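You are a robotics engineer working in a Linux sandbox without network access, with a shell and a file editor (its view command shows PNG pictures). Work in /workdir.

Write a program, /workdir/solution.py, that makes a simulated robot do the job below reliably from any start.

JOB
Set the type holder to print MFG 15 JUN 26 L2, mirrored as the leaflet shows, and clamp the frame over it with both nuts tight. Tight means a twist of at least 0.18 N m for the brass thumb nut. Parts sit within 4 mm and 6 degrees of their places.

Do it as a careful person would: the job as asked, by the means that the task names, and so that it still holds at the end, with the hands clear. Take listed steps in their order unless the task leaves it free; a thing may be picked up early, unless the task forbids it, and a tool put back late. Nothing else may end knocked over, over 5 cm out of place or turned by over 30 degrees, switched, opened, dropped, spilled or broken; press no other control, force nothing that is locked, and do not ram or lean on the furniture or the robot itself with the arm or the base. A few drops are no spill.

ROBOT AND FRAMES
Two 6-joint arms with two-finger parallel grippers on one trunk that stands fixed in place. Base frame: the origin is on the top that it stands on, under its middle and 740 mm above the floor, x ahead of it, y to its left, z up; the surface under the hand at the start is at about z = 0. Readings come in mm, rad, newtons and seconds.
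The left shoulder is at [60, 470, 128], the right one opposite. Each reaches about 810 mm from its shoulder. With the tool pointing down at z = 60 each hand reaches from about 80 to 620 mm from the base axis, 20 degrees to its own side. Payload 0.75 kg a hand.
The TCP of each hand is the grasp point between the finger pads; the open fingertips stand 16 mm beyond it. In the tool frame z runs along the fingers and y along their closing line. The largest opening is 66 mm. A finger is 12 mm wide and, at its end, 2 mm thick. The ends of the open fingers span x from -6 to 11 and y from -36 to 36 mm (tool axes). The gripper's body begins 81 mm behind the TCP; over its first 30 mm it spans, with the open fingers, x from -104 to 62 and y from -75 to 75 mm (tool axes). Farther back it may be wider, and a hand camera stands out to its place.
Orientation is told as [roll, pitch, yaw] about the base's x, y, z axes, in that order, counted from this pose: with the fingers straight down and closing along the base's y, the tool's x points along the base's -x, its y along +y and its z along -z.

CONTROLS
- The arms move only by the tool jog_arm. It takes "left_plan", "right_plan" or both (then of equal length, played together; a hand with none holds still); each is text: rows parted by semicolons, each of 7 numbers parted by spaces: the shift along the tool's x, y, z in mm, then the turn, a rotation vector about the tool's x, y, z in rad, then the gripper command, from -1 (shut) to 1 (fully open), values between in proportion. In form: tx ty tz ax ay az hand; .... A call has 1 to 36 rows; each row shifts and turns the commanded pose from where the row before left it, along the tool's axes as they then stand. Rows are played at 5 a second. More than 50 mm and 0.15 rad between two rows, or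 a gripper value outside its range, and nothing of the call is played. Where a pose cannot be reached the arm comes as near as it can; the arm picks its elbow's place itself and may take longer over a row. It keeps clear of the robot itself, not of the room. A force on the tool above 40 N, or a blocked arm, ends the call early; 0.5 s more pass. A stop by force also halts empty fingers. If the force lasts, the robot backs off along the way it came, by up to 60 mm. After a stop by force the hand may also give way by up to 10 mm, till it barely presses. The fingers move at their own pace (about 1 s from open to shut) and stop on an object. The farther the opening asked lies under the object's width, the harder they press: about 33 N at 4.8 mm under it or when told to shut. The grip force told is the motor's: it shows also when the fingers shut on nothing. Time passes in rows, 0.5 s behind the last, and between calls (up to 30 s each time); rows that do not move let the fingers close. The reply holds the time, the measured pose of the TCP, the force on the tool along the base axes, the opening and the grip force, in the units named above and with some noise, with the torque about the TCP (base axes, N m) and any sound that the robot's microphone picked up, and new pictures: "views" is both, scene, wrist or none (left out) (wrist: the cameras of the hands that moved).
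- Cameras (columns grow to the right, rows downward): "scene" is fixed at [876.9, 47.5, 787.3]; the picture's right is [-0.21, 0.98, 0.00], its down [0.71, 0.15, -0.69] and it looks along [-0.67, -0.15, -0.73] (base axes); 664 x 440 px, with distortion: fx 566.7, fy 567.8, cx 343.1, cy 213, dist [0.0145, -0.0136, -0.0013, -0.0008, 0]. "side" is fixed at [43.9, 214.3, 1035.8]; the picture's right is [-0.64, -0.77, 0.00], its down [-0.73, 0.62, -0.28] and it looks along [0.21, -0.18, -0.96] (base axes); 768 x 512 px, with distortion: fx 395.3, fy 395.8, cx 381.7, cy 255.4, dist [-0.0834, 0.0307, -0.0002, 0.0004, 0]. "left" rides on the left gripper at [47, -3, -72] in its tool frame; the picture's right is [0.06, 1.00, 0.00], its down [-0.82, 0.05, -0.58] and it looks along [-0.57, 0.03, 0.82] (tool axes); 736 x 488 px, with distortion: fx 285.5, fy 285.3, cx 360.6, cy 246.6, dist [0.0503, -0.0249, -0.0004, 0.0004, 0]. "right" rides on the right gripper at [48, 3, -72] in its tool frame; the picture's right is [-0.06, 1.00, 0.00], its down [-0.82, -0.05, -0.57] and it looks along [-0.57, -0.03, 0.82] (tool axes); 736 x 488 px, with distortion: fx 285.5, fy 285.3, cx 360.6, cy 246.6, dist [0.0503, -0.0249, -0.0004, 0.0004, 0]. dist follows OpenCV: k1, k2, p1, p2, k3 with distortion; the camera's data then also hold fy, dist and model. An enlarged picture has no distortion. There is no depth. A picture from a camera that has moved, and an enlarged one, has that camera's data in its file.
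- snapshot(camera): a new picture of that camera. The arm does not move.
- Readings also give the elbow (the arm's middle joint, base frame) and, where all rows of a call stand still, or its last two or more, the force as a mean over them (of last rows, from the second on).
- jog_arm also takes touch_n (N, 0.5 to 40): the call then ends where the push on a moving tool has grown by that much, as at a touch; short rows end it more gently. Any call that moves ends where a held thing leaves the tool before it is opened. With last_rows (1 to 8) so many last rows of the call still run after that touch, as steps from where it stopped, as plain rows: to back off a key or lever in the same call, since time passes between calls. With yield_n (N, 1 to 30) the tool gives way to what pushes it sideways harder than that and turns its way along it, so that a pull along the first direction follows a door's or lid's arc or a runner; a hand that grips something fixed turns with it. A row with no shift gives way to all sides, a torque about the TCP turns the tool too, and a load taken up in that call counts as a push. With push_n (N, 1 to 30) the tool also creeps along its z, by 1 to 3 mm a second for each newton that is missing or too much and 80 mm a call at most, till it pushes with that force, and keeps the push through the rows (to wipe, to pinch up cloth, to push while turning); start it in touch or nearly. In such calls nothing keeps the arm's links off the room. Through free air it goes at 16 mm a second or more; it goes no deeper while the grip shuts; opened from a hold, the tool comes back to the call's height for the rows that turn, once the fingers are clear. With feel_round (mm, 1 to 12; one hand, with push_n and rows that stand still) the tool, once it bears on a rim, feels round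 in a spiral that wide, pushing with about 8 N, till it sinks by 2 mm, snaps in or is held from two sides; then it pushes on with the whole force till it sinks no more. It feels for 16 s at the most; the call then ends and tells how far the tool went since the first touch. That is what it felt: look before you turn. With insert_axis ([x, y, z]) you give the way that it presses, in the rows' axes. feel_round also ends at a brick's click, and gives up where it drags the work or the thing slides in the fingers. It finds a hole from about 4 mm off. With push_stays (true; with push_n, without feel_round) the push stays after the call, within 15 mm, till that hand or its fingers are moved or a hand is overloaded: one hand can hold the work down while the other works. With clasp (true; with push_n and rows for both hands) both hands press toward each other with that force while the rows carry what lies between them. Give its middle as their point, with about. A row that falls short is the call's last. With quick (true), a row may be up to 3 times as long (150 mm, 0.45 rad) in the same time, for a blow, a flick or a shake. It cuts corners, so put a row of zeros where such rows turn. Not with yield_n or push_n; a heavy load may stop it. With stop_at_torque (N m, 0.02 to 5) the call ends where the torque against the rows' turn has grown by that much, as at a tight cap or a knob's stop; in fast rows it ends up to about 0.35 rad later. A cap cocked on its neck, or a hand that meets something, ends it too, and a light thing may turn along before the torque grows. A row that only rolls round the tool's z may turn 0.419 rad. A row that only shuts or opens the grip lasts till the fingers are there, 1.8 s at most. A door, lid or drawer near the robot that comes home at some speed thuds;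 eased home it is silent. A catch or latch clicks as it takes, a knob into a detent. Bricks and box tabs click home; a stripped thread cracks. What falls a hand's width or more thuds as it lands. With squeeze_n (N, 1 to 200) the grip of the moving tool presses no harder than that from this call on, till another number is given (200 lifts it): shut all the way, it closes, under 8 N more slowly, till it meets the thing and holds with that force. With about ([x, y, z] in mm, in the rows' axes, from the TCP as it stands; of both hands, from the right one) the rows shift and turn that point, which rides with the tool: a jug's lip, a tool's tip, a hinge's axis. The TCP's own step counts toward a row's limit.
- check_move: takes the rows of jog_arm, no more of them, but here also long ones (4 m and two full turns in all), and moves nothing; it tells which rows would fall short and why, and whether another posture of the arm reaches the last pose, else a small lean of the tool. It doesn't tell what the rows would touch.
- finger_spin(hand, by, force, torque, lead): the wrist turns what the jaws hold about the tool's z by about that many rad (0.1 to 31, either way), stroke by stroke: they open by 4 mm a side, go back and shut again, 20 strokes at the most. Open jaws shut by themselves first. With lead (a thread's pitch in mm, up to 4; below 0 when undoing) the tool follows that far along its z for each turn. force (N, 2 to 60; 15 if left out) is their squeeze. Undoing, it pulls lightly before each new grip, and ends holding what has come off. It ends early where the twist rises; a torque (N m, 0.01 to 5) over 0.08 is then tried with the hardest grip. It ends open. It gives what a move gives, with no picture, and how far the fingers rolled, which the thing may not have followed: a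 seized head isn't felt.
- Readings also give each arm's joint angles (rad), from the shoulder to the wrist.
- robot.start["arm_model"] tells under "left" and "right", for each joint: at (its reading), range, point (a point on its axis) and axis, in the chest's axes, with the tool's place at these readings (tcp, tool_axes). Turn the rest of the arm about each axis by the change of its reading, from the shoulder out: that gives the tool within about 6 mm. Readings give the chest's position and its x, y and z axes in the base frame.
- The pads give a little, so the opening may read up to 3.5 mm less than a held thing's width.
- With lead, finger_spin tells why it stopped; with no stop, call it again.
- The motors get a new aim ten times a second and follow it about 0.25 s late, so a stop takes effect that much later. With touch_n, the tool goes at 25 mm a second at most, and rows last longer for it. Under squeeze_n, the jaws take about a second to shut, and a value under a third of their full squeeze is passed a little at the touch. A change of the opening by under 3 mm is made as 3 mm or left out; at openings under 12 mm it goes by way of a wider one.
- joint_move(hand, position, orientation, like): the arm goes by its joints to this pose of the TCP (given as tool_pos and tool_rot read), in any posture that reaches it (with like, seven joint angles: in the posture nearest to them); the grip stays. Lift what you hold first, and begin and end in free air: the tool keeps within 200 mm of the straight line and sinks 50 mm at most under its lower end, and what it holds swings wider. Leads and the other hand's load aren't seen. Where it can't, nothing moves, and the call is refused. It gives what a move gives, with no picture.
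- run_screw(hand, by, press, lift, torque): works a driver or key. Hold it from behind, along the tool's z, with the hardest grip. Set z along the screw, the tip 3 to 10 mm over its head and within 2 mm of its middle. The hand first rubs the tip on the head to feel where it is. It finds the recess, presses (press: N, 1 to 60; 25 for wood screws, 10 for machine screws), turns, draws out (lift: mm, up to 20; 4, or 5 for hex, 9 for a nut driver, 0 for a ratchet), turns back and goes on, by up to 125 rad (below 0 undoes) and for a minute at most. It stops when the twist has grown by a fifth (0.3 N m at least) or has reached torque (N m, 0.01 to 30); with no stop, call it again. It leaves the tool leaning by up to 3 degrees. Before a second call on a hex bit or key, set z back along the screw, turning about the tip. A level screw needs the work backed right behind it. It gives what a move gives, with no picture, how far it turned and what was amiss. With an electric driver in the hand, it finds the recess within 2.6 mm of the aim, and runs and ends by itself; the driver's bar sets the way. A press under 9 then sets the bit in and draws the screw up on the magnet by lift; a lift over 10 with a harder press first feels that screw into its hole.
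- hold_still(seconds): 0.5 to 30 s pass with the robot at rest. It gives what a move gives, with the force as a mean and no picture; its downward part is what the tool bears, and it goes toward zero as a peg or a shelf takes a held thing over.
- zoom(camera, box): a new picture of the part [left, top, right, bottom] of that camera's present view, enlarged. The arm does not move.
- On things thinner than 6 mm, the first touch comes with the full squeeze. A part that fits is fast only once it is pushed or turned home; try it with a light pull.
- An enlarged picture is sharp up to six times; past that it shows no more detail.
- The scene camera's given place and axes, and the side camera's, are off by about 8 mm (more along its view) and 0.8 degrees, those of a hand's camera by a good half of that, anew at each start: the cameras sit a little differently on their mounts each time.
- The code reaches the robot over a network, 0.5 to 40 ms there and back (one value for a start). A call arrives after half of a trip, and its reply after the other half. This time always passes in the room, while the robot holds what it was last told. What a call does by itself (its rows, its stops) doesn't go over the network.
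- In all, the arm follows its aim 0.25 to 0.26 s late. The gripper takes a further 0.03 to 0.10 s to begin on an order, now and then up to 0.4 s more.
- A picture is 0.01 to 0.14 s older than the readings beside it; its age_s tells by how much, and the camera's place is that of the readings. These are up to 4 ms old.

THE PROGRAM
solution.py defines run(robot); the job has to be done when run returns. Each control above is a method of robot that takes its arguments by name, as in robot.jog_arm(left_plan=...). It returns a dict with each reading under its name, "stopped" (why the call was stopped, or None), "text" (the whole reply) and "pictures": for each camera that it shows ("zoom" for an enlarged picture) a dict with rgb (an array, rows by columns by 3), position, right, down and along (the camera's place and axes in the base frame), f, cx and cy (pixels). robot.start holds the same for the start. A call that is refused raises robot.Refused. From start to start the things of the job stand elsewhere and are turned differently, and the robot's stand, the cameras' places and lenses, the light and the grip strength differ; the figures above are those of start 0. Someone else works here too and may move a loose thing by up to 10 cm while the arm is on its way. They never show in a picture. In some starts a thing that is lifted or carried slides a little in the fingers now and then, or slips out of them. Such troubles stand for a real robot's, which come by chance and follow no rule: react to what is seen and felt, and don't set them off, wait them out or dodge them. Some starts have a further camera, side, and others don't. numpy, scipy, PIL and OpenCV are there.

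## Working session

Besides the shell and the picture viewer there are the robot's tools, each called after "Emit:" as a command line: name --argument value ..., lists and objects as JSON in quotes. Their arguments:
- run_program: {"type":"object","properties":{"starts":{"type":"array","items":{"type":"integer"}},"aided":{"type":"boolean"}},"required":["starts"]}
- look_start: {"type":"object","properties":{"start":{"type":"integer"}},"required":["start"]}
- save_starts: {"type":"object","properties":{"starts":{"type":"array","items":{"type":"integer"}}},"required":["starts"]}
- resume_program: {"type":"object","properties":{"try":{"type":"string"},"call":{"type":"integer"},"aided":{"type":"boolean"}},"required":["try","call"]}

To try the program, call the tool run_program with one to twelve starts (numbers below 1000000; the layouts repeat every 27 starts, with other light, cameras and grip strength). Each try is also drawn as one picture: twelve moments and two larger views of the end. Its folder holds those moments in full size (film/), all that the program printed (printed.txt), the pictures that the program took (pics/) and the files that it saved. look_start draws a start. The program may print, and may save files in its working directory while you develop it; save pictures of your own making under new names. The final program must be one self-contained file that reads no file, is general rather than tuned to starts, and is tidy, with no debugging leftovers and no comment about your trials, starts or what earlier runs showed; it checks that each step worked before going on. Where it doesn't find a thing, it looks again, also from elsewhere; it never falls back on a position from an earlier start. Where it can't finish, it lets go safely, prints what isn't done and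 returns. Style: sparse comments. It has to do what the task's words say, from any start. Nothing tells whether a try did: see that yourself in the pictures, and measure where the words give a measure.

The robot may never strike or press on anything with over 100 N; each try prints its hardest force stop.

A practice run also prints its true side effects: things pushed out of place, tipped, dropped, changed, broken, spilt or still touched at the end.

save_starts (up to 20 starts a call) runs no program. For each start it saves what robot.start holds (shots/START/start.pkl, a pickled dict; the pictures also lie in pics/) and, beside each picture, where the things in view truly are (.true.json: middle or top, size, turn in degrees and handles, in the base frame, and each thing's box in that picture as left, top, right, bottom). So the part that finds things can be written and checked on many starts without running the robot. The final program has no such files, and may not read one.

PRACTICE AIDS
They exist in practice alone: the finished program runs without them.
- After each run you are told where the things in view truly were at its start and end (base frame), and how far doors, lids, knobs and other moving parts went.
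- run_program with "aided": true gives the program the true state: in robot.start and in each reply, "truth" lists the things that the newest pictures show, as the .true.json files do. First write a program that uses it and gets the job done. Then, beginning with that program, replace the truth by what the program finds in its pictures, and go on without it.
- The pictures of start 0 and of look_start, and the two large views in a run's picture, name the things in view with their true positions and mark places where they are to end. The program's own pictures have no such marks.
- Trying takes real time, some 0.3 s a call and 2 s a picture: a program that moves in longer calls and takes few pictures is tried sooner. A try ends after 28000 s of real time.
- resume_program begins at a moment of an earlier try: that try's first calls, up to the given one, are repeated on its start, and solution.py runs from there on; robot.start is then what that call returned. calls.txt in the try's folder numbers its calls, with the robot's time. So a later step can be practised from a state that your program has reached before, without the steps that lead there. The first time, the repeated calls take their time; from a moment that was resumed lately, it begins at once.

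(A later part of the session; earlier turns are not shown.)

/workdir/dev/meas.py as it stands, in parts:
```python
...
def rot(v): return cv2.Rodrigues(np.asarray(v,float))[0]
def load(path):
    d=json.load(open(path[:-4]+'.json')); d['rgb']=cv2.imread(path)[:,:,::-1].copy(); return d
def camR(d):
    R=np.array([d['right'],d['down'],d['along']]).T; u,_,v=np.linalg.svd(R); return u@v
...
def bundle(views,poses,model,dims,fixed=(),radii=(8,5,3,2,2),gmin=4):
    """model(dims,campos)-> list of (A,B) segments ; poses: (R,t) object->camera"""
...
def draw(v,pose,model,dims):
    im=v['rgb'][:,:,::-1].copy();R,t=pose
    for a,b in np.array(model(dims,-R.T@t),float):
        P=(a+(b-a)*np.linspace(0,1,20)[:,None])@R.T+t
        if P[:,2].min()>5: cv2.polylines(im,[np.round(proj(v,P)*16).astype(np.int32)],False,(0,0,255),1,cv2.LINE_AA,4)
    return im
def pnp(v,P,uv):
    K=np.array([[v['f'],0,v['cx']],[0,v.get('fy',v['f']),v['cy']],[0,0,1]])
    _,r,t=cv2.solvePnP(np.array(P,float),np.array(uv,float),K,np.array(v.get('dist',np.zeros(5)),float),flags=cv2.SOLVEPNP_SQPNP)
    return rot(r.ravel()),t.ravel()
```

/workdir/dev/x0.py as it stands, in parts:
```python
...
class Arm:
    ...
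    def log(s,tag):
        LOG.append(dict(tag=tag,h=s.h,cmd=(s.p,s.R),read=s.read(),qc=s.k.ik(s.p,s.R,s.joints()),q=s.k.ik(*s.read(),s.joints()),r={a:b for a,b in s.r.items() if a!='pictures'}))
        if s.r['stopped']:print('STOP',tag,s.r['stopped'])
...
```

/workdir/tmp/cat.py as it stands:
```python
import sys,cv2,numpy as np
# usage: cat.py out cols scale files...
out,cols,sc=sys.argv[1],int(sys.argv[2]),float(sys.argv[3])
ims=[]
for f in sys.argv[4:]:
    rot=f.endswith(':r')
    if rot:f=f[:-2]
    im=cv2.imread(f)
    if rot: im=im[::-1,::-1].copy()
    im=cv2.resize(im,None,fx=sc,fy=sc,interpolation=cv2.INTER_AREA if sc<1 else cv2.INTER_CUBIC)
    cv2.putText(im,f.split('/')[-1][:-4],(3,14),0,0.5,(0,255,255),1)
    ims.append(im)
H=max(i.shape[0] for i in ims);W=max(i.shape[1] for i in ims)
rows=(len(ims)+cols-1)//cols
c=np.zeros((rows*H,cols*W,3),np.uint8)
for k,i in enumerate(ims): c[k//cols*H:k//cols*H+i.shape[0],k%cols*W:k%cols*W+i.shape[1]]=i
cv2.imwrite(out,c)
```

```bash
cd /workdir; cat > dev/m1.py <<'E'
import sys;sys.path.insert(0,'dev')
from meas import *
def rect(x0,x1,y0,y1,z): 
    p=[(x0,y0,z),(x1,y0,z),(x1,y1,z),(x0,y1,z)];return [(p[i],p[(i+1)%4]) for i in range(4)]
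def model(d,c):
    g=type('g',(),d)
    S=rect(-g.A,g.A,-g.B,g.B,0)+rect(-g.a,g.a,-g.b,g.b,0)
    if c[1]<-25: S+=rect(-g.l,g.l,g.v0,g.v1,-g.h)
    else: S+=[rect(-g.l,g.l,g.v0,g.v1,-g.h)[0]] if c[1]<20 else []
    if c[1]<20: S+=[((-g.A2,-g.B2,-g.h if c[1]>-40 else -g.H),(g.A2,-g.B2,-g.h if c[1]>-40 else -g.H))]
    if c[1]>-20: S+=[((-g.A2,g.B2,-g.h if c[1]<40 else -g.H),(g.A2,g.B2,-g.h if c[1]<40 else -g.H))]
    for s in (-1,1):
        if s*c[1]<0 : S+=[((-60,s*g.b,-g.dp),(60,s*g.b,-g.dp))] if abs(c[1])<200 else []
        if s*c[0]<60 and abs(s*c[0]-80)<c[2]*3: S+=[((s*g.a,-8,-g.dp),(s*g.a,8,-g.dp))] if abs(c[1])<30 else []
        o=np.array([s*g.su,0,0.]);e=np.r_[c[:2]-[s*112,0],0];e/=np.linalg.norm(e);n=np.array([-e[1],e[0],0]);z=np.array([0,0,1.])
        for k in (-1,1): S+=[(o+k*n*g.sr+z,o+k*n*g.sr+z*(g.sh-1))]
        for an in np.linspace(-1,1,4):
            f=lambda a:o+z*g.sh+g.sr*(-e*np.cos(a)+n*np.sin(a))
            S+=[(f(an-.15),f(an+.15))]
            f=lambda a:o+g.sr*(e*np.cos(a)+n*np.sin(a))
            S+=[(f(an-.15),f(an+.15))]
    return S
dims=dict(A=126,B=22,a=79.5,b=11.4,h=28,H=36,l=80,v0=-38,v1=-24,A2=126,B2=40,dp=10,su=112,sr=3,sh=16)
P='runs/004_start0/pics/%03d_zoom.png'
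a,b,c=load(P%1),load(P%12),load(P%16)
ra=lambda x,y:(735-x,485-y); rb=lambda x,y:(x-736,y-972); rc=lambda x,y:(x-768,y-512)
Q=[(-79.5,11.4,0),(-79.5,-11.4,0),(79.5,11.4,0),(79.5,-11.4,0),(-112,0,16),(112,0,16),(126,-22,0),(-126,22,0)]
views=[a,b,c]
poses=[pnp(a,Q,[ra(163,177),ra(149,244),ra(589,184),ra(595,250),ra(49,200),ra(690,209),ra(729,285),ra(45,146)]),
pnp(b,Q,[rb(1249,1206),rb(1257,1162),rb(872,1142),rb(885,1102),rb(1335,1177),rb(803,1086),rb(785,1065),rb(1361,1244)]),
pnp(c,Q,[rc(1001,843),rc(1026,877),rc(1256,641),rc(1286,674),rc(961,895),rc(1325,604),rc(1373,631),rc(909,881)])]
dims,poses=bundle(views,poses,model,dims,fixed=['A'])
for v,(R,t) in zip(views,poses):
    Rw=camR(v)@R;print(camR(v)@t+v['position'],np.degrees(cv2.Rodrigues(Rw)[0].ravel()))
cv2.imwrite('tmp/a.png',np.vstack([cv2.resize(draw(v,p,model,dims),(1472,972)) for v,p in zip(views[:2],poses)]))
pickle.dump((dims,poses),open('tmp/hold.pkl','wb'))
E
python3 dev/m1.py
```

```text
med 0.08330246836337135 {'A': 126.0, 'B': 22.0, 'a': 79.34, 'b': 11.44, 'h': 35.06, 'H': 38.19, 'l': 77.21, 'v0': -37.64, 'v1': -23.32, 'A2': 135.31, 'B2': 37.44, 'dp': -0.07, 'su': 112.04, 'sr': 2.92, 'sh': 13.78}
[287.99 -48.4   32.42] [ -0.25   1.85 -93.48]
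[294.74 -48.35  37.25] [ -0.13  -0.23 -89.61]
[296.07 -40.43  31.17] [  1.21  -1.64 -90.05]
```

View /workdir/tmp/a.png

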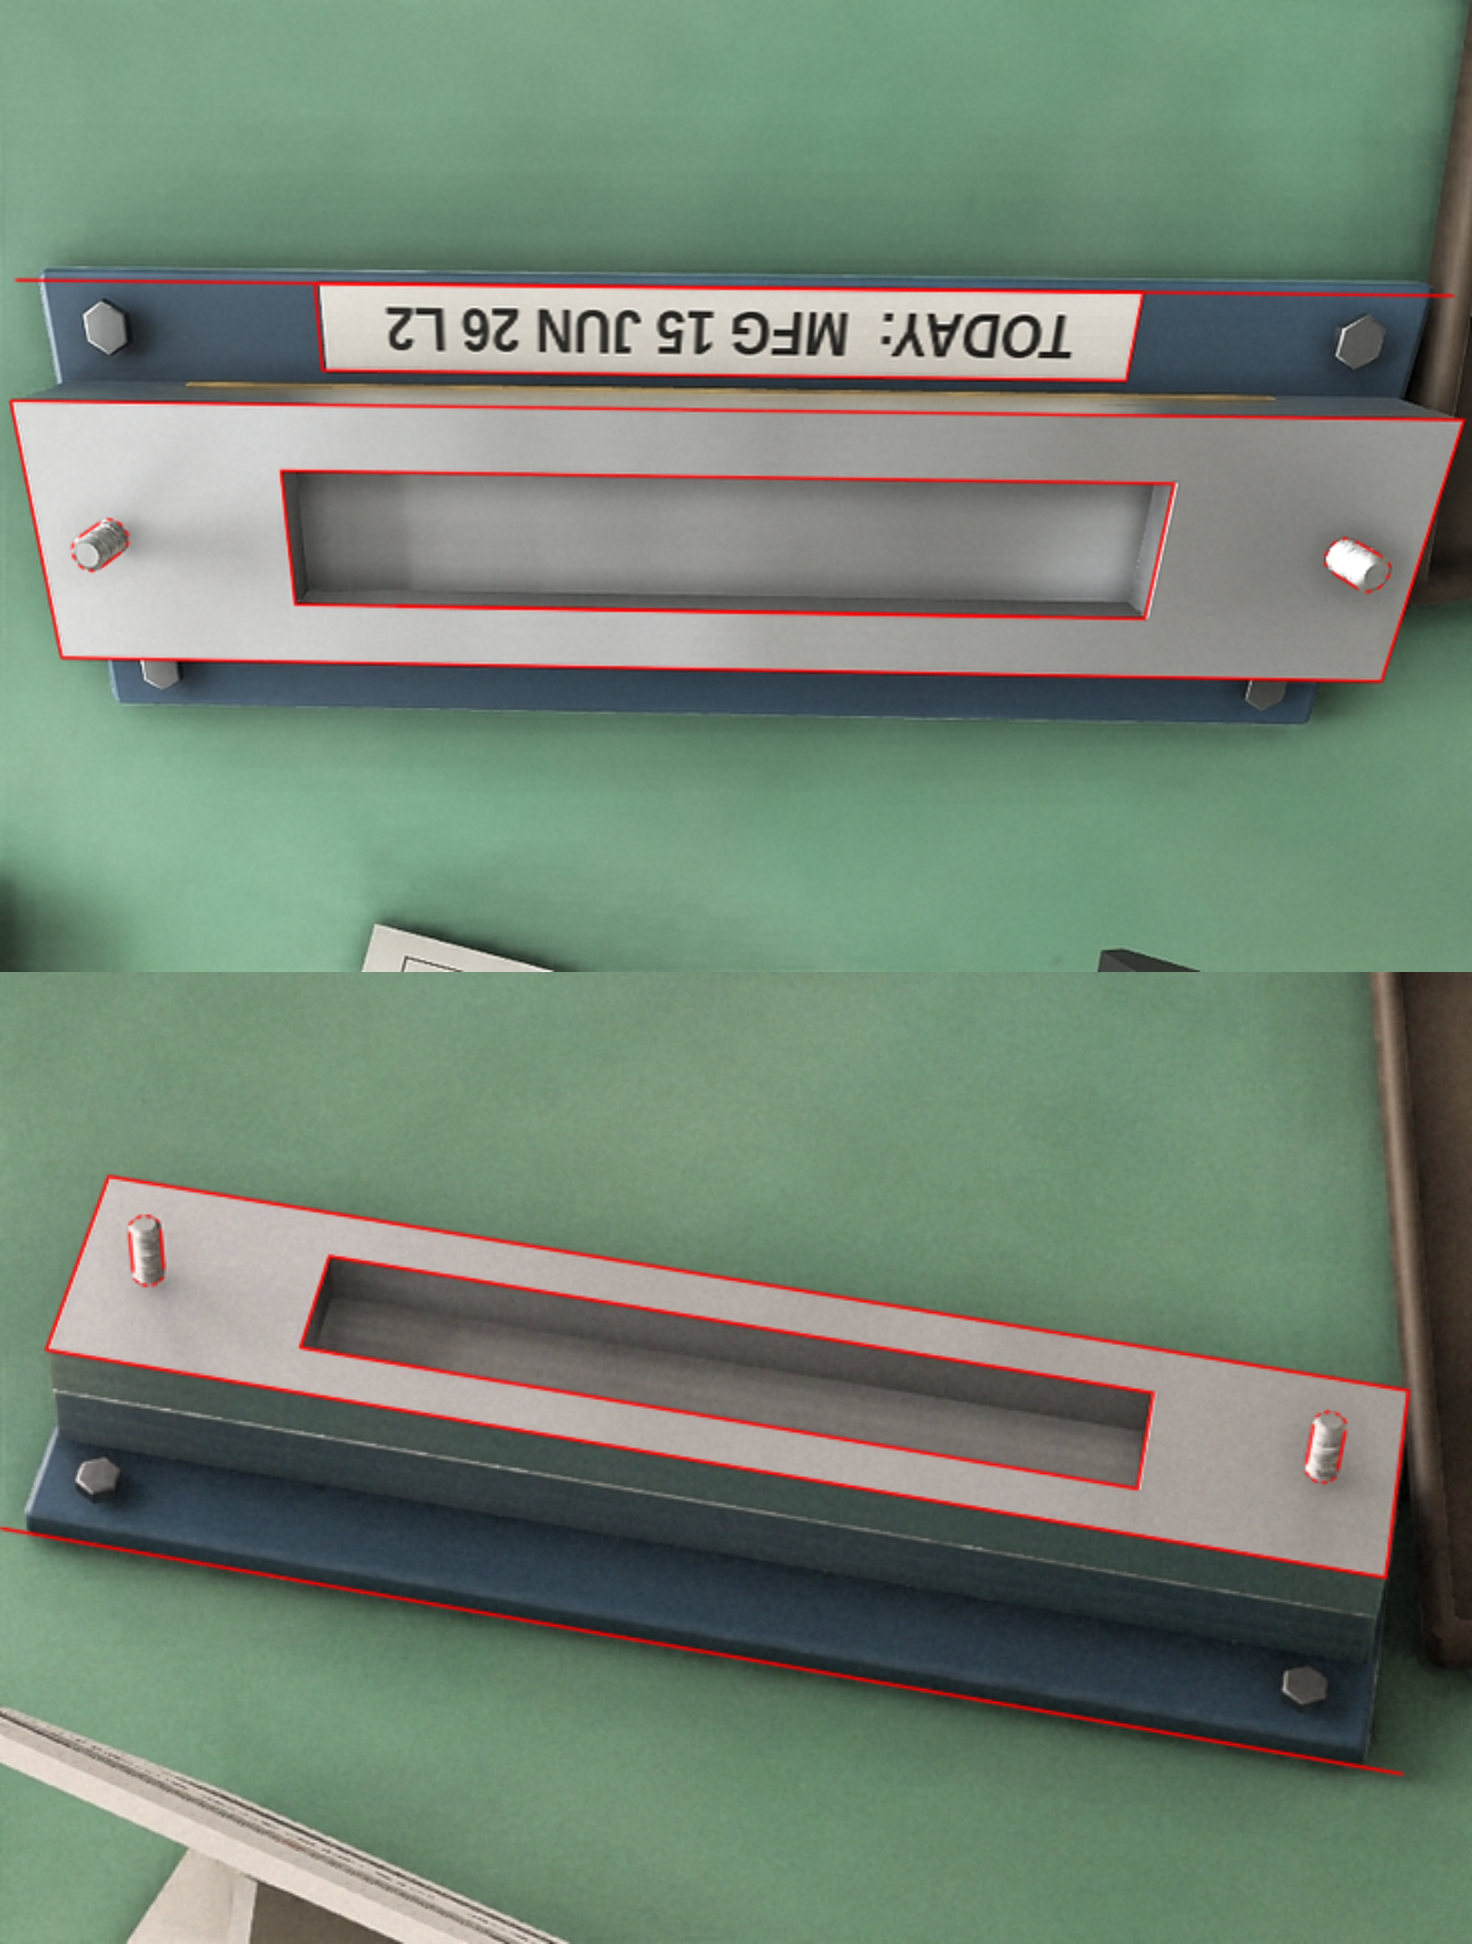

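```bash
cd /workdir; cat > dev/m2.py <<'E'
import sys;sys.path.insert(0,'dev')
from meas import *
def rect(x0,x1,y0,y1,z): 
    p=[(x0,y0,z),(x1,y0,z),(x1,y1,z),(x0,y1,z)];return [(p[i],p[(i+1)%4]) for i in range(4)]
STAGE=0
def model(d,c):
    g=type('g',(),d)
    S=rect(-g.A,g.A,-g.B,g.B,0)+rect(-g.a,g.a,-g.b,g.b,0)
    if c[1]<-18: S+=rect(-g.l,g.l,g.v0,g.v1,-g.h)
    elif c[1]<10: S+=[rect(-g.l,g.l,g.v0,g.v1,-g.h)[0],((-g.l,g.v0,-g.h),(-g.l,-30,-g.h)),((g.l,g.v0,-g.h),(g.l,-30,-g.h))] 
    if c[1]<10 and STAGE: S+=[((s*80,-g.B2,-g.h if c[1]>-40 else -g.H),(s*124,-g.B2,-g.h if c[1]>-40 else -g.H)) for s in (-1,1)]
    if STAGE and (c[1]+22)*28/c[2]>-12 and c[1]>-80: S+=[((-120,g.B2,-g.h if c[1]<40 else -g.H),(120,g.B2,-g.h if c[1]<40 else -g.H))]
    for s in (-1,1):
        if STAGE and s*c[1]<-10 : S+=[((-60,s*g.b,-g.dp),(60,s*g.b,-g.dp))]
        if STAGE and c[1]<-50 and c[1]>-150: S+=[((s*g.A2,-26,-g.h),(s*g.A2,-36,-g.h))]
        o=np.array([s*g.su,0,0.]);e=np.r_[c[:2]-[s*112,0],0];e/=np.linalg.norm(e);n=np.array([-e[1],e[0],0]);z=np.array([0,0,1.])
        for k in (-1,1): S+=[(o+k*n*g.sr+z,o+k*n*g.sr+z*(g.sh-1))]
        for an in np.linspace(-1,1,4):
            f=lambda a:o+z*g.sh+g.sr*(-e*np.cos(a)+n*np.sin(a))
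            S+=[(f(an-.15),f(an+.15))]
            f=lambda a:o+g.sr*(e*np.cos(a)+n*np.sin(a))
            S+=[(f(an-.15),f(an+.15))]
    return S
dims=dict(A=126,B=22,a=79.35,b=11.44,h=28,H=36,l=75.5,v0=-38,v1=-24,A2=126,B2=40,dp=10,su=112,sr=3,sh=14)
P='runs/004_start0/pics/%03d_zoom.png'
views=[load(P%1),load(P%12),load(P%16)]
poses=pickle.load(open('tmp/hold.pkl','rb'))[1]
L=pickle.load(open('runs/007_start0/log.pkl','rb')); pics=[e['pic'] for e in L if 'pic' in e]
cell=lambda k,x,y:((x-626*(k%3))/.85,(y-415*(k//3))/.85)
def add(i,k,Q,uv):
    v=dict(pics[i]);m=cv2.erode((cv2.blur(v['rgb'],(5,5)).max(2)>62).astype(np.uint8),np.ones((9,9)))>0;v['mask']=m
    views.append(v);poses.append(pnp(v,Q,[cell(k,*p) for p in uv]))
add(23,2,[(-126,-22,0),(-126,22,0),(-79.4,-11.4,0),(-79.4,11.4,0),(-112,0,14),(-75.5,-38,-28)],[(1610,130),(1747,191),(1579,283),(1641,305),(1665,225),(1511,232)])
add(25,3,[(-79.4,-11.4,0),(-79.4,11.4,0),(79.4,-11.4,0),(112,0,14),(-75.5,-38,-28),(75.5,-38,-28),(126,-22,0)],[(422,683),(414,721),(103,648),(25,673),(416,612),(126,579),(1,615)])
add(27,4,[(-79.4,-11.4,0),(-79.4,11.4,0),(79.4,-11.4,0),(-75.5,-38,-28),(75.5,-38,-28),(-126,-22,0)],[(1061,694),(1046,724),(699,656),(1064,603),(711,563),(1175,680)])
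add(29,5,[(-126,-22,0),(-126,22,0),(-79.4,-11.4,0),(-79.4,11.4,0),(79.4,-11.4,0),(79.4,11.4,0),(-112,0,14)],[(1633,427),(1719,474),(1609,548),(1650,567),(1498,811),(1530,823),(1667,484)])
dims,poses=bundle(views,poses,model,dims,fixed=['A','H','A2','B2','dp'],radii=(8,5,3))
STAGE=1
dims,poses=bundle(views,poses,model,dims,fixed=['A'],radii=(5,3,2,2),gmin=2)
for v,(R,t) in zip(views,poses):
    Rw=camR(v)@R;print(camR(v)@t+v['position'],np.degrees(cv2.Rodrigues(Rw)[0].ravel()))
D=[draw(v,p,model,dims) for v,p in zip(views,poses)]
cv2.imwrite('tmp/a.png',np.vstack([np.hstack(D[3:5]),np.hstack(D[5:7])]))
pickle.dump((dims,poses),open('tmp/hold2.pkl','wb'))
E
python3 dev/m2.py
```

```text
med 0.06668760431585308 {'A': 126.0, 'B': 22.0, 'a': 79.35, 'b': 11.43, 'h': 27.67, 'H': 36.0, 'l': 75.06, 'v0': -38.21, 'v1': -24.16, 'A2': 126.0, 'B2': 40.0, 'dp': 10.0, 'su': 112.07, 'sr': 2.87, 'sh': 13.87}
med 0.09581272612009442 {'A': 126.0, 'B': 22.08, 'a': 79.33, 'b': 11.48, 'h': 28.18, 'H': 34.92, 'l': 75.12, 'v0': -37.89, 'v1': -23.82, 'A2': 126.2, 'B2': 39.62, 'dp': 12.02, 'su': 112.04, 'sr': 2.84, 'sh': 13.81}
[288.01 -48.33  32.42] [ -0.79   2.33 -93.48]
[294.98 -48.33  37.55] [  0.25  -0.46 -89.68]
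[294.97 -39.5   35.6 ] [  0.57   0.61 -89.81]
[287.91 -42.62  30.06] [  2.02   0.66 -93.36]
[290.08 -41.23  33.18] [  2.67   1.21 -92.66]
[292.07 -43.14  35.87] [  3.68   0.85 -92.56]
[292.78 -42.13  33.23] [  2.06   1.46 -92.31]
```

View /workdir/tmp/a.png

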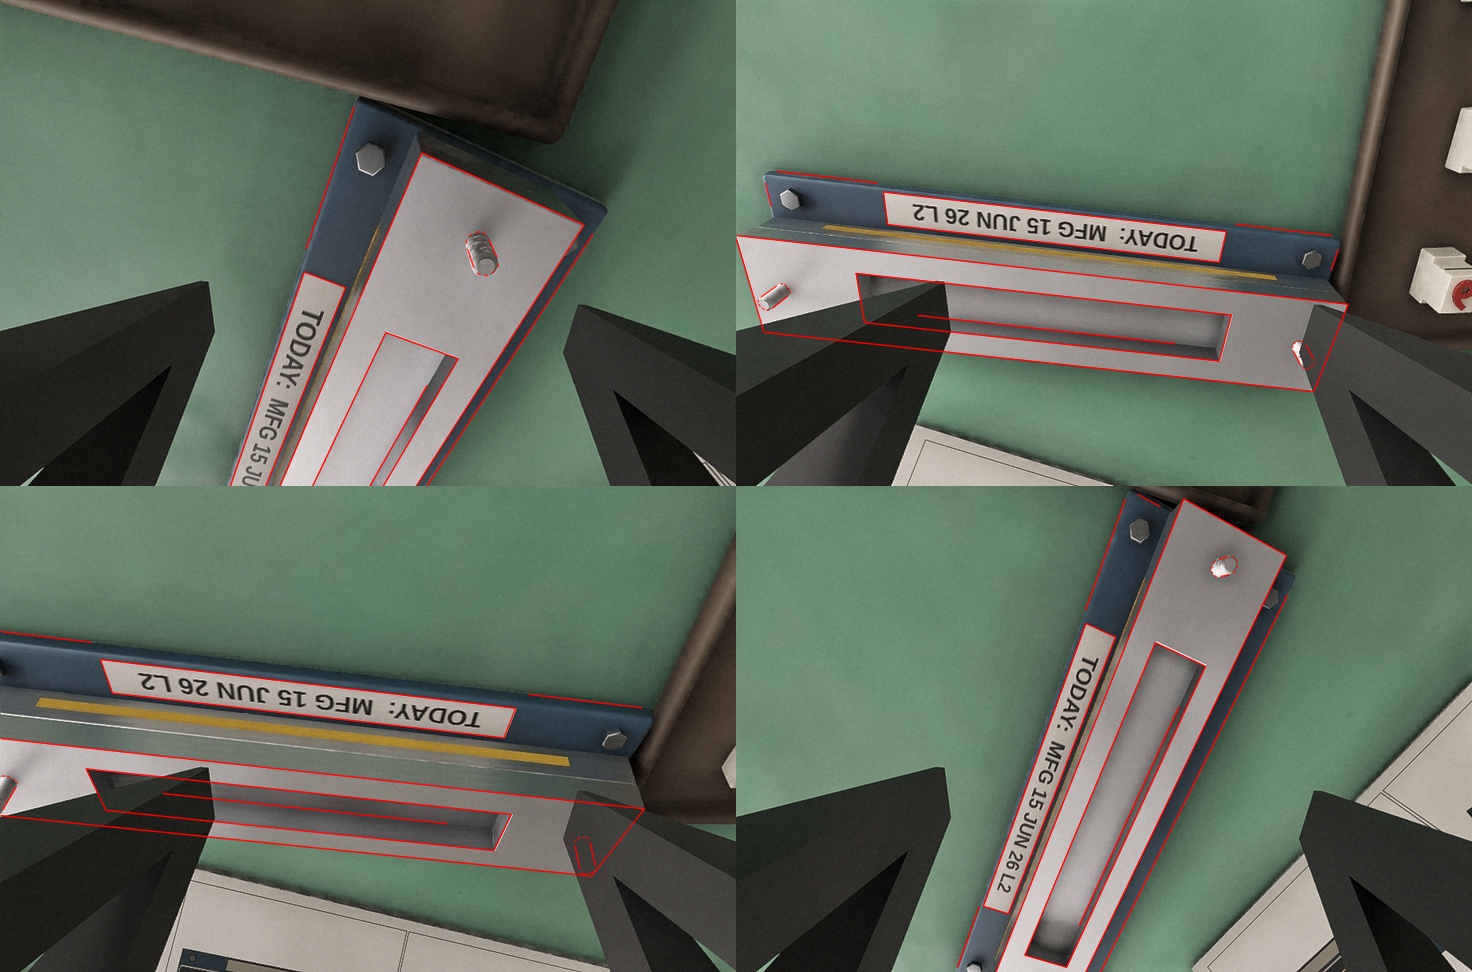

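```bash
cd /workdir; cat > dev/m3.py <<'E'
import sys;sys.path.insert(0,'dev')
from meas import *
def rect(x0,x1,y0,y1,z): 
    p=[(x0,y0,z),(x1,y0,z),(x1,y1,z),(x0,y1,z)];return [(p[i],p[(i+1)%4]) for i in range(4)]
def model(d,c):
    g=type('g',(),d)
    S=rect(-g.A,g.A,-g.B,g.B,0)+rect(-g.a,g.a,-g.b,g.b,0)
    s=np.sign(c[1]);S+=[((-g.A,s*g.B,-g.t),(g.A,s*g.B,-g.t))]
    for s in (-1,1):
        for an in np.linspace(0,6.28,12):
            f=lambda a:(s*g.su+g.r*np.cos(a),g.r*np.sin(a),0)
            S+=[(f(an-.1),f(an+.1))]
    return S
dims=dict(A=126,B=20,a=80,b=9.7,t=5,su=112,r=4)
P='runs/004_start0/pics/%03d_zoom.png'
a,b=load(P%9),load(P%13)
ra=lambda x,y:(735-x,485-(y-486))
views=[a,b]
poses=[pnp(a,[(-126,20,0),(-126,-20,0),(126,20,0),(126,-20,0),(-112,0,0),(112,0,0)],[ra(17,614),ra(22,697),ra(665,727),ra(715,825),ra(58,658),ra(650,767)]),
pnp(b,[(126,-20,0),(126,20,0),(-126,20,0),(112,0,0),(-112,0,0)],[(95,88),(34,156),(591,364),(91,132),(581,310)])]
dims,poses=bundle(views,poses,model,dims,fixed=['A'],radii=(5,3,2,2),gmin=3)
D=[draw(v,p,model,dims) for v,p in zip(views,poses)]
cv2.imwrite('tmp/d0.png',D[0]);cv2.imwrite('tmp/d1.png',D[1])
# sorts
def model(d,c):
    g=type('g',(),d);w=getattr(g,W)
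    s=np.sign(c[1]);e=np.sign(c[0])
    S=rect(-w,w,-g.b,g.b,g.H)
    S+=[((e*w,-11,0),(e*w,11,0)),((-w,s*g.f,0),(w,s*g.f,0)),((-w,s*g.f,g.h),(w,s*g.f,g.h))]
    S+=[((e*w,k*g.f,1),(e*w,k*g.f,g.h-1)) for k in (-1,1)]+[((e*w,k*g.b,g.h+1),(e*w,k*g.b,g.H-1)) for k in (-1,1)]
    S+=[((-e*w,s*g.f,1),(-e*w,s*g.f,g.h-1)),((-e*w,s*g.b,g.h+3),(-e*w,s*g.b,g.H-1))]
    return S
L=pickle.load(open('runs/007_start0/log.pkl','rb')); pics=[e['pic'] for e in L if 'pic' in e]
cv2.imwrite('tmp/d2.png',cv2.resize(pics[34]['rgb'][60:260,380:680,::-1],None,fx=2.45,fy=2.43,interpolation=cv2.INTER_CUBIC))
cv2.imwrite('tmp/d3.png',pics[33]['rgb'][:,:,::-1])
E
python3 dev/m3.py; python3 tmp/cat.py tmp/a.png 2 1 tmp/d[0-3].png
```

```text
med 0.0566652025894245 {'A': 126.0, 'B': 19.92, 'a': 80.52, 'b': 9.34, 't': 4.46, 'su': 112.11, 'r': 3.77}
```

View /workdir/tmp/a.png

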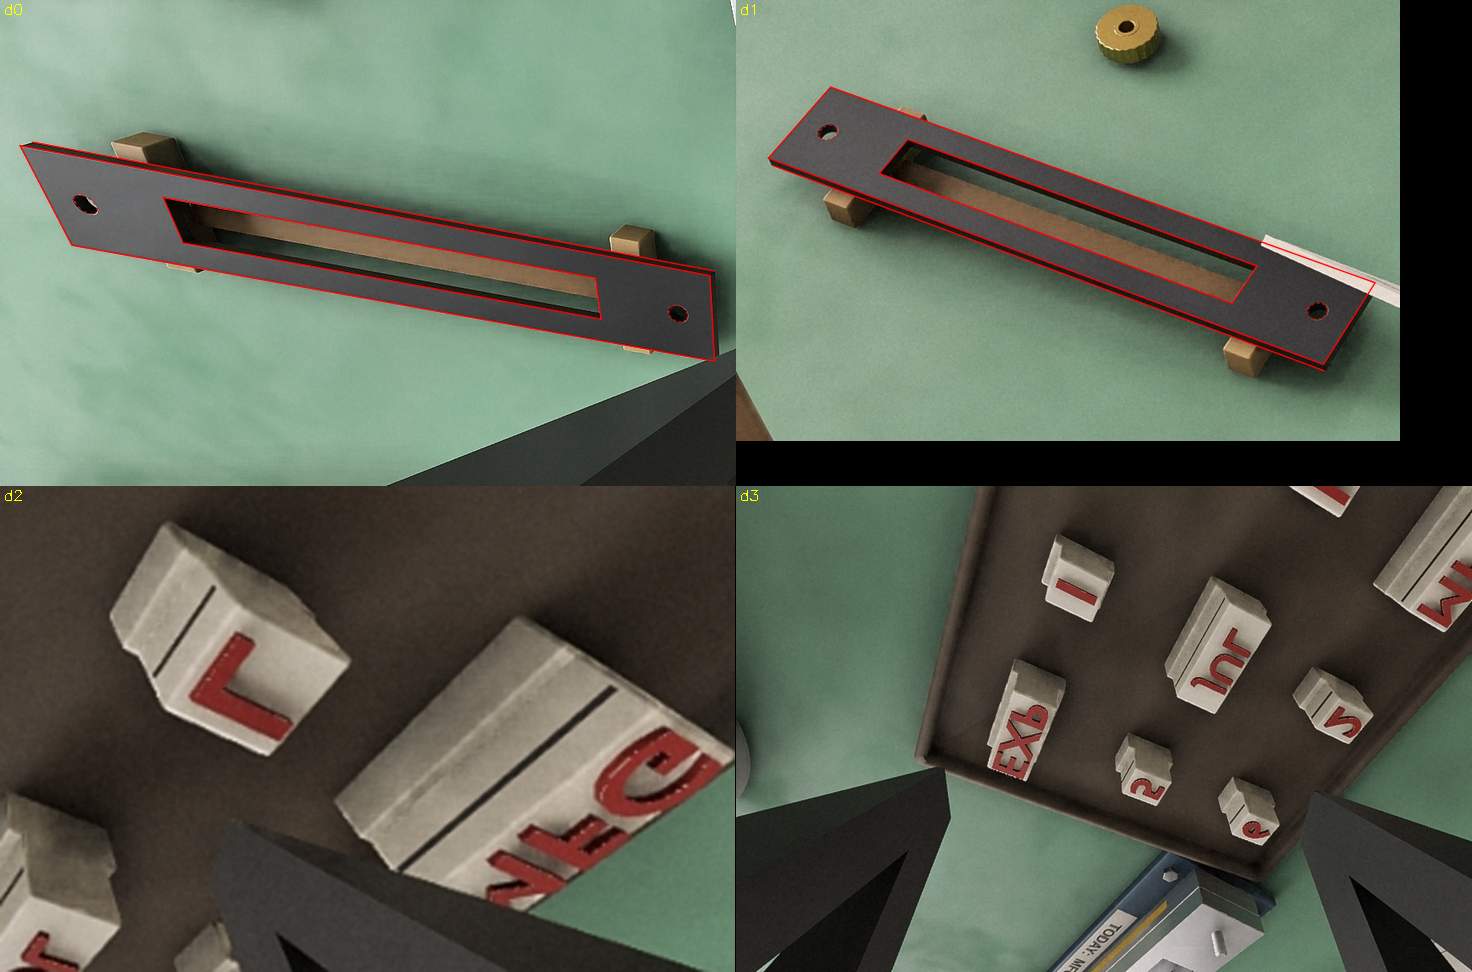

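```bash
cd /workdir; cat > dev/m4.py <<'E'
import sys;sys.path.insert(0,'dev')
from meas import *
from scipy.spatial.transform import Rotation as Ro
R0=np.diag([-1.,1,-1])
def mount(r,h,pic):
    p=np.array(r[h+'_tool_pos']);R=Ro.from_euler('xyz',r[h+'_tool_rot']).as_matrix()@R0
    return R.T@(pic['position']-p),R.T@camR(pic)
if __name__=='__main__':
  for s in range(0,40,4):
    d=pickle.load(open(f'shots/{s}/start.pkl','rb'))
    for h in ('left','right'):
        pic=d['pictures'][h];t,R=mount(d,h,pic)
        print(s,h,t,R[:,0],R[:,2],pic['f'],pic['cx'],pic['cy'],pic['dist'][:2],pic['rgb'].shape,d[h+'_grip_width'],'|',d['pictures']['scene']['rgb'].shape)
  L=pickle.load(open('runs/007_start0/log.pkl','rb')); E=[e for e in L if 'pic' in e]
  ims=[]
  for i in (18,38,39,40,41):
    print(E[i]['r']['left_grip_width'],mount(E[i]['r'],'left',E[i]['pic'])[0])
  g=lambda a:(255*(a/255.)**0.6).astype(np.uint8)
  cv2.imwrite('tmp/a.png',np.vstack([cv2.resize(g(E[i]['pic']['rgb'][150:,:,::-1]),None,fx=2,fy=2,interpolation=cv2.INTER_CUBIC) for i in (18,40)]))
E
python3 dev/m4.py
```

```text
0 left [ 48.38  -2.51 -71.78] [0.06 1.   0.  ] [-0.57  0.03  0.82] 285.5 360.6 246.6 [ 0.05 -0.02] (488, 736, 3) 66.0 | (440, 664, 3)
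0 right [ 47.27   2.68 -71.35] [-0.06  1.    0.  ] [-0.57 -0.03  0.82] 285.5 360.6 246.6 [ 0.05 -0.02] (488, 736, 3) 66.0 | (440, 664, 3)
4 left [ 47.01  -3.48 -71.97] [ 0.06  1.   -0.  ] [-0.57  0.03  0.82] 285.5 360.6 246.6 [ 0.05 -0.02] (488, 736, 3) 66.0 | (440, 664, 3)
4 right [ 47.41   3.57 -71.56] [-0.06  1.   -0.  ] [-0.58 -0.03  0.82] 285.5 360.6 246.6 [ 0.05 -0.02] (488, 736, 3) 66.0 | (440, 664, 3)
8 left [ 46.75  -2.69 -71.59] [0.06 1.   0.  ] [-0.57  0.03  0.82] 285.5 360.6 246.6 [ 0.05 -0.02] (488, 736, 3) 66.0 | (440, 664, 3)
8 right [ 47.98   2.8  -71.58] [-0.06  1.    0.  ] [-0.57 -0.04  0.82] 285.5 360.6 246.6 [ 0.05 -0.02] (488, 736, 3) 66.0 | (440, 664, 3)
12 left [ 46.36  -2.18 -72.1 ] [0.06 1.   0.  ] [-0.57  0.03  0.82] 285.5 360.6 246.6 [ 0.05 -0.02] (488, 736, 3) 66.0 | (440, 664, 3)
12 right [ 48.08   2.76 -71.69] [-0.06  1.    0.  ] [-0.57 -0.03  0.82] 285.5 360.6 246.6 [ 0.05 -0.02] (488, 736, 3) 66.0 | (440, 664, 3)
16 left [ 47.21  -3.34 -71.69] [ 0.06  1.   -0.  ] [-0.57  0.04  0.82] 285.5 360.6 246.6 [ 0.05 -0.02] (488, 736, 3) 66.0 | (440, 664, 3)
16 right [ 47.68   3.22 -71.6 ] [-0.06  1.   -0.  ] [-0.57 -0.03  0.82] 285.5 360.6 246.6 [ 0.05 -0.02] (488, 736, 3) 66.0 | (440, 664, 3)
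20 left [ 47.23  -3.48 -71.4 ] [0.06 1.   0.  ] [-0.57  0.03  0.82] 285.5 360.6 246.6 [ 0.05 -0.02] (488, 736, 3) 66.0 | (440, 664, 3)
20 right [ 47.73   3.31 -71.57] [-0.06  1.    0.  ] [-0.57 -0.04  0.82] 285.5 360.6 246.6 [ 0.05 -0.02] (488, 736, 3) 66.0 | (440, 664, 3)
24 left [ 48.27  -2.35 -71.61] [ 0.06  1.   -0.  ] [-0.57  0.03  0.82] 285.5 360.6 246.6 [ 0.05 -0.02] (488, 736, 3) 66.0 | (440, 664, 3)
24 right [ 46.93   2.25 -71.7 ] [-0.06  1.    0.  ] [-0.57 -0.03  0.82] 285.5 360.6 246.6 [ 0.05 -0.02] (488, 736, 3) 66.0 | (440, 664, 3)
28 left [ 47.57  -1.69 -71.97] [0.06 1.   0.  ] [-0.57  0.03  0.82] 285.5 360.6 246.6 [ 0.05 -0.02] (488, 736, 3) 66.0 | (440, 664, 3)
28 right [ 47.47   2.55 -71.48] [-0.06  1.    0.  ] [-0.57 -0.04  0.82] 285.5 360.6 246.6 [ 0.05 -0.02] (488, 736, 3) 66.0 | (440, 664, 3)
32 left [ 46.59  -2.91 -71.91] [ 0.06  1.   -0.  ] [-0.57  0.04  0.82] 285.5 360.6 246.6 [ 0.05 -0.02] (488, 736, 3) 65.9 | (440, 664, 3)
32 right [ 47.68   2.54 -71.7 ] [-0.06  1.   -0.  ] [-0.57 -0.03  0.82] 285.5 360.6 246.6 [ 0.05 -0.02] (488, 736, 3) 65.9 | (440, 664, 3)
36 left [ 47.    -3.49 -71.6 ] [0.06 1.   0.  ] [-0.57  0.03  0.82] 285.5 360.6 246.6 [ 0.05 -0.02] (488, 736, 3) 66.0 | (440, 664, 3)
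36 right [ 48.09   3.59 -71.3 ] [-0.06  1.    0.  ] [-0.57 -0.04  0.82] 285.5 360.6 246.6 [ 0.05 -0.02] (488, 736, 3) 66.0 | (440, 664, 3)
66.0 [ 47.69  -3.21 -71.79]
50.0 [ 47.75  -3.71 -71.99]
33.0 [ 47.92  -3.46 -72.18]
20.0 [ 47.81  -3.43 -72.17]
0.0 [ 47.78  -3.54 -71.98]
```

View /workdir/tmp/a.png

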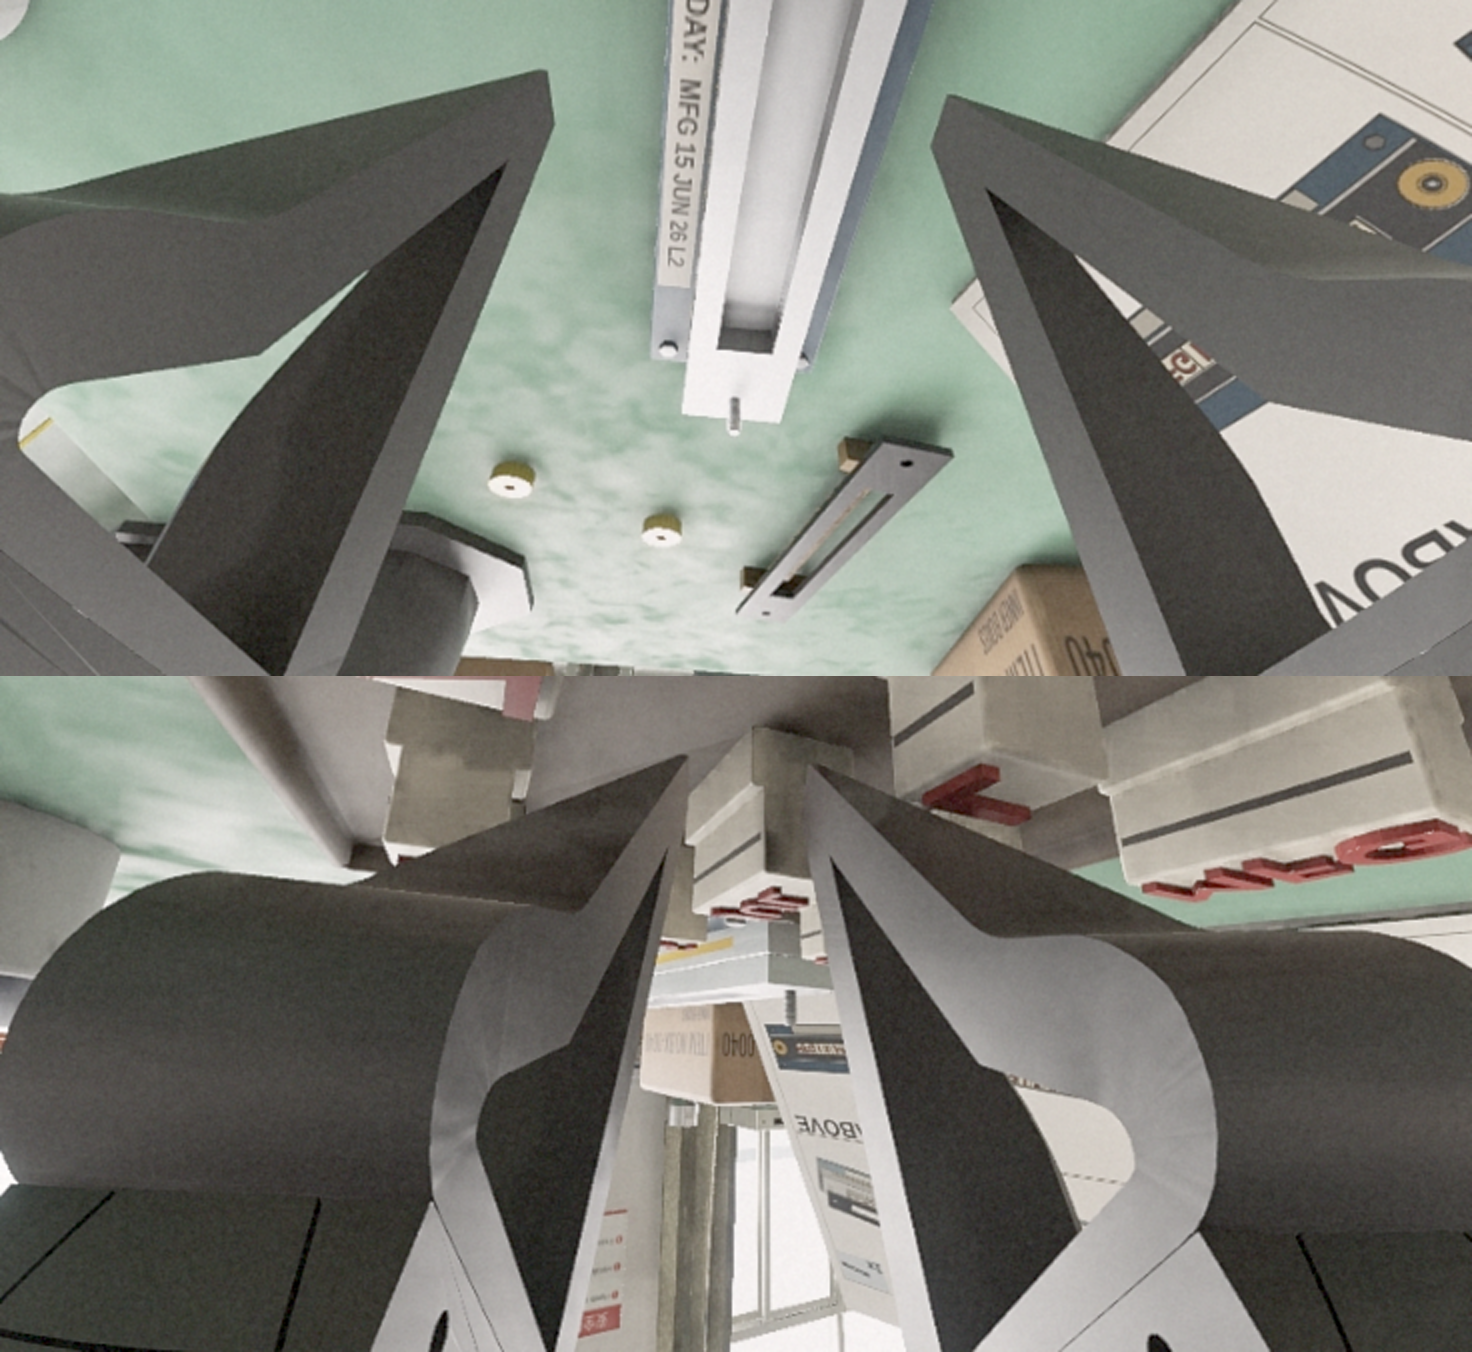

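```bash
cd /workdir; cat > dev/m5.py <<'E'
import sys;sys.path.insert(0,'dev')
from meas import *
from m4 import mount
import m2
from m2 import model
m2.STAGE=0
dims=dict(A=126,B=22,a=79.35,b=11.44,h=27.9,H=36,l=75.0,v0=-38,v1=-24,A2=126,B2=40,dp=12,su=112,sr=2.9,sh=14)
L=pickle.load(open('runs/007_start0/log.pkl','rb')); E=[e for e in L if 'pic' in e]
Rh=rot(np.radians([2.0,1.0,-93]));th=np.array([289,-42.5,31.5])
t0,M0=mount(E[0]['r'],'left',E[0]['pic'])
for i,e in enumerate(E[:32]):
    v=dict(e['pic']);v['mask']=cv2.erode((cv2.blur(v['rgb'],(5,5)).max(2)>62).astype(np.uint8),np.ones((9,9)))>0
    C=camR(v);ps=[(C.T@Rh,C.T@(th-v['position']))]
    import io,contextlib
    with contextlib.redirect_stdout(io.StringIO()) as f: _,ps=bundle([v],ps,model,dims,fixed=list(dims),radii=(12,8,5,3,2))
    R,t=ps[0]
    tm,M=mount(e['r'],'left',e['pic'])
    # true tcp in holder frame
    tcp=R.T@(-M0.T@t0-t); Rt=R.T@M0.T
    Rz=rot([0,0,-np.pi/2]);tcp=Rz@tcp+[294,-44,36];Rt=Rz@Rt
    tcpc=v['position']-C@M0.T@t0
    print(i,e['tag'][:7],f.getvalue()[4:8],'mount',tm,'read',e['read'][0],'true-read',tcp-e['read'][0],'true-camread',tcp-tcpc,np.degrees(cv2.Rodrigues(Rt@(C@M0.T).T)[0].ravel()))
E
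python3 dev/m5.py | tail -32
```

```text
0 snap j0 0.12 mount [ 47.67  -3.5  -71.93] read [267.6   8.1 111.3] true-read [1.5  2.18 2.51] true-camread [1.5  2.18 2.51] [-2.    1.33  3.13]
1 snap j0 0.10 mount [ 47.84  -3.72 -71.62] read [274.8  11.4 111. ] true-read [1.48 2.39 1.91] true-camread [1.79 2.19 2.25] [-2.08  1.37  3.14]
2 snap j0 0.12 mount [ 47.92  -3.55 -71.73] read [273.4  11.3 110.4] true-read [1.73 2.39 2.17] true-camread [1.9  2.22 2.33] [-2.1   1.47  3.13]
3 snap j1 0.11 mount [ 47.54  -3.56 -72.17] read [273.3  10.7 106.9] true-read [1.81 2.08 2.17] true-camread [1.89 2.15 1.98] [-2.08  1.45  3.14]
4 snap j1 0.11 mount [ 48.02  -4.05 -71.77] read [272.4  10.6 107.9] true-read [1.8  2.56 2.11] true-camread [2.27 2.23 2.26] [-2.01  1.47  3.13]
5 snap j1 0.13 mount [ 47.83  -3.82 -71.79] read [273.1   9.9 108.1] true-read [1.59 2.42 2.07] true-camread [2.   2.32 2.19] [-2.12  1.47  3.14]
6 snap j2 0.12 mount [ 47.98  -3.72 -71.73] read [271.3  11.9 105.5] true-read [1.63 2.46 2.06] true-camread [1.89 2.19 2.24] [-2.07  1.42  3.15]
7 snap j2 0.14 mount [ 47.76  -3.76 -71.92] read [272.2   9.3 110.4] true-read [1.8  2.38 1.89] true-camread [2.15 2.33 1.88] [-2.12  1.53  3.1 ]
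8 snap j2 0.13 mount [ 47.81  -3.96 -71.99] read [272.   10.4 109. ] true-read [1.88 2.35 2.  ] true-camread [2.33 2.2  1.95] [-2.18  1.49  3.12]
9 snap j3 0.10 mount [ 47.62  -3.82 -71.57] read [268.7   9.1 108.9] true-read [1.61 2.1  2.31] true-camread [1.98 2.19 2.66] [-1.99  1.41  3.13]
10 snap j3 0.11 mount [ 47.57  -3.56 -71.61] read [274.7  12.8 109. ] true-read [1.73 2.19 1.84] true-camread [1.95 2.27 2.19] [-2.06  1.37  3.14]
11 snap j3 0.12 mount [ 47.6   -3.42 -71.85] read [272.2   9.8 108.1] true-read [1.85 2.23 2.09] true-camread [1.92 2.34 2.16] [-2.15  1.52  3.09]
12 snap j4 0.12 mount [ 47.87  -3.96 -71.91] read [269.9  13.5 108.1] true-read [1.61 2.1  2.1 ] true-camread [2.1  1.96 2.08] [-2.01  1.45  3.14]
13 snap j4 0.12 mount [ 47.56  -3.35 -71.98] read [272.2   7.4 106.9] true-read [1.93 2.15 2.28] true-camread [1.86 2.25 2.25] [-2.03  1.5   3.14]
14 snap j4 0.13 mount [ 47.85  -3.61 -72.03] read [270.8   9.3 107.1] true-read [2.04 2.46 2.11] true-camread [2.26 2.28 2.02] [-2.1   1.49  3.14]
15 snap j5 0.13 mount [ 47.71  -3.49 -71.63] read [270.1  11.  108.2] true-read [1.76 2.13 2.02] true-camread [1.81 2.09 2.32] [-2.03  1.36  3.15]
16 snap j5 0.11 mount [ 47.76  -3.74 -71.79] read [271.2  10.  108.5] true-read [1.71 2.3  2.02] true-camread [2.07 2.15 2.2 ] [-2.04  1.52  3.14]
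17 snap j5 0.13 mount [ 47.69  -3.21 -71.79] read [270.5  10.3 108.6] true-read [2.25 2.26 1.97] true-camread [2.08 2.28 2.09] [-2.12  1.53  3.11]
18 snap  0.12 mount [ 47.69  -3.21 -71.79] read [270.5  10.3 108.6] true-read [2.27 2.24 1.92] true-camread [2.1  2.27 2.05] [-2.14  1.53  3.11]
19 zoom  0.06 mount [ 47.69  -3.21 -71.79] read [270.5  10.3 108.6] true-read [1.8  1.99 2.52] true-camread [1.63 2.02 2.65] [-1.93  1.37  3.14]
20 snap  0.15 mount [ 47.69  -3.71 -71.64] read [269.2 -30.8  81.1] true-read [ 2.73 -0.51  4.23] true-camread [ 3.04 -0.41  4.48] [-1.5   1.93  3.31]
21 zoom  0.09 mount [ 47.69  -3.71 -71.64] read [269.2 -30.8  81.1] true-read [2.74 1.74 4.18] true-camread [3.05 1.88 4.39] [-1.83  2.04  3.21]
22 snap  0.11 mount [ 48.07  -3.23 -71.42] read [269.4  58.   94.7] true-read [ 2.09 -0.43  1.89] true-camread [ 1.99 -0.8   2.36] [-2.21  1.34  3.24]
23 zoom  0.07 mount [ 48.27  -3.17 -71.52] read [269.4  58.   94.7] true-read [1.8  0.23 2.38] true-camread [ 1.62 -0.45  2.79] [-2.11  1.24  3.29]
24 snap  0.08 mount [ 48.44  -2.79 -71.75] read [230.8 -18.3 169.3] true-read [4.91 0.83 2.6 ] true-camread [5.73 0.24 2.82] [-2.44  1.2   2.7 ]
25 zoom  0.05 mount [ 48.54  -2.89 -71.86] read [230.8 -18.3 169.3] true-read [4.59 0.76 2.72] true-camread [5.5  0.26 2.84] [-2.45  1.13  2.68]
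26 snap  0.08 mount [ 47.81  -2.5  -71.88] read [200.3 -21.4 121.6] true-read [4.01 0.77 2.15] true-camread [ 4.1  -0.1   2.22] [-2.95  2.12  2.56]
27 zoom  0.47 mount [ 47.72  -2.4  -71.84] read [200.3 -21.4 121.6] true-read [12.98 -0.36 11.58] true-camread [12.91 -1.33 11.57] [-3.44  4.57  2.06]
28 snap  0.09 mount [ 47.93  -3.66 -71.82] read [262.1  -4.1 186.7] true-read [1.8  3.17 0.99] true-camread [2.01 3.04 1.03] [-2.36  0.77  2.35]
29 zoom  0.07 mount [ 47.93  -3.66 -71.82] read [262.1  -4.1 186.7] true-read [1.55 3.02 1.24] true-camread [1.77 2.88 1.29] [-2.26  0.8   2.35]
30 snap  0.08 mount [ 48.3   -3.1  -71.81] read [279.8 -36.8 129.7] true-read [2.67 0.9  3.39] true-camread [3.06 0.3  3.64] [-2.6   1.36  2.69]
31 zoom  0.38 mount [ 48.3   -3.1  -71.81] read [279.8 -36.8 129.7] true-read [27.05 -2.51  3.82] true-camread [27.42 -3.11  4.05] [-0.92 12.53  3.05]
```

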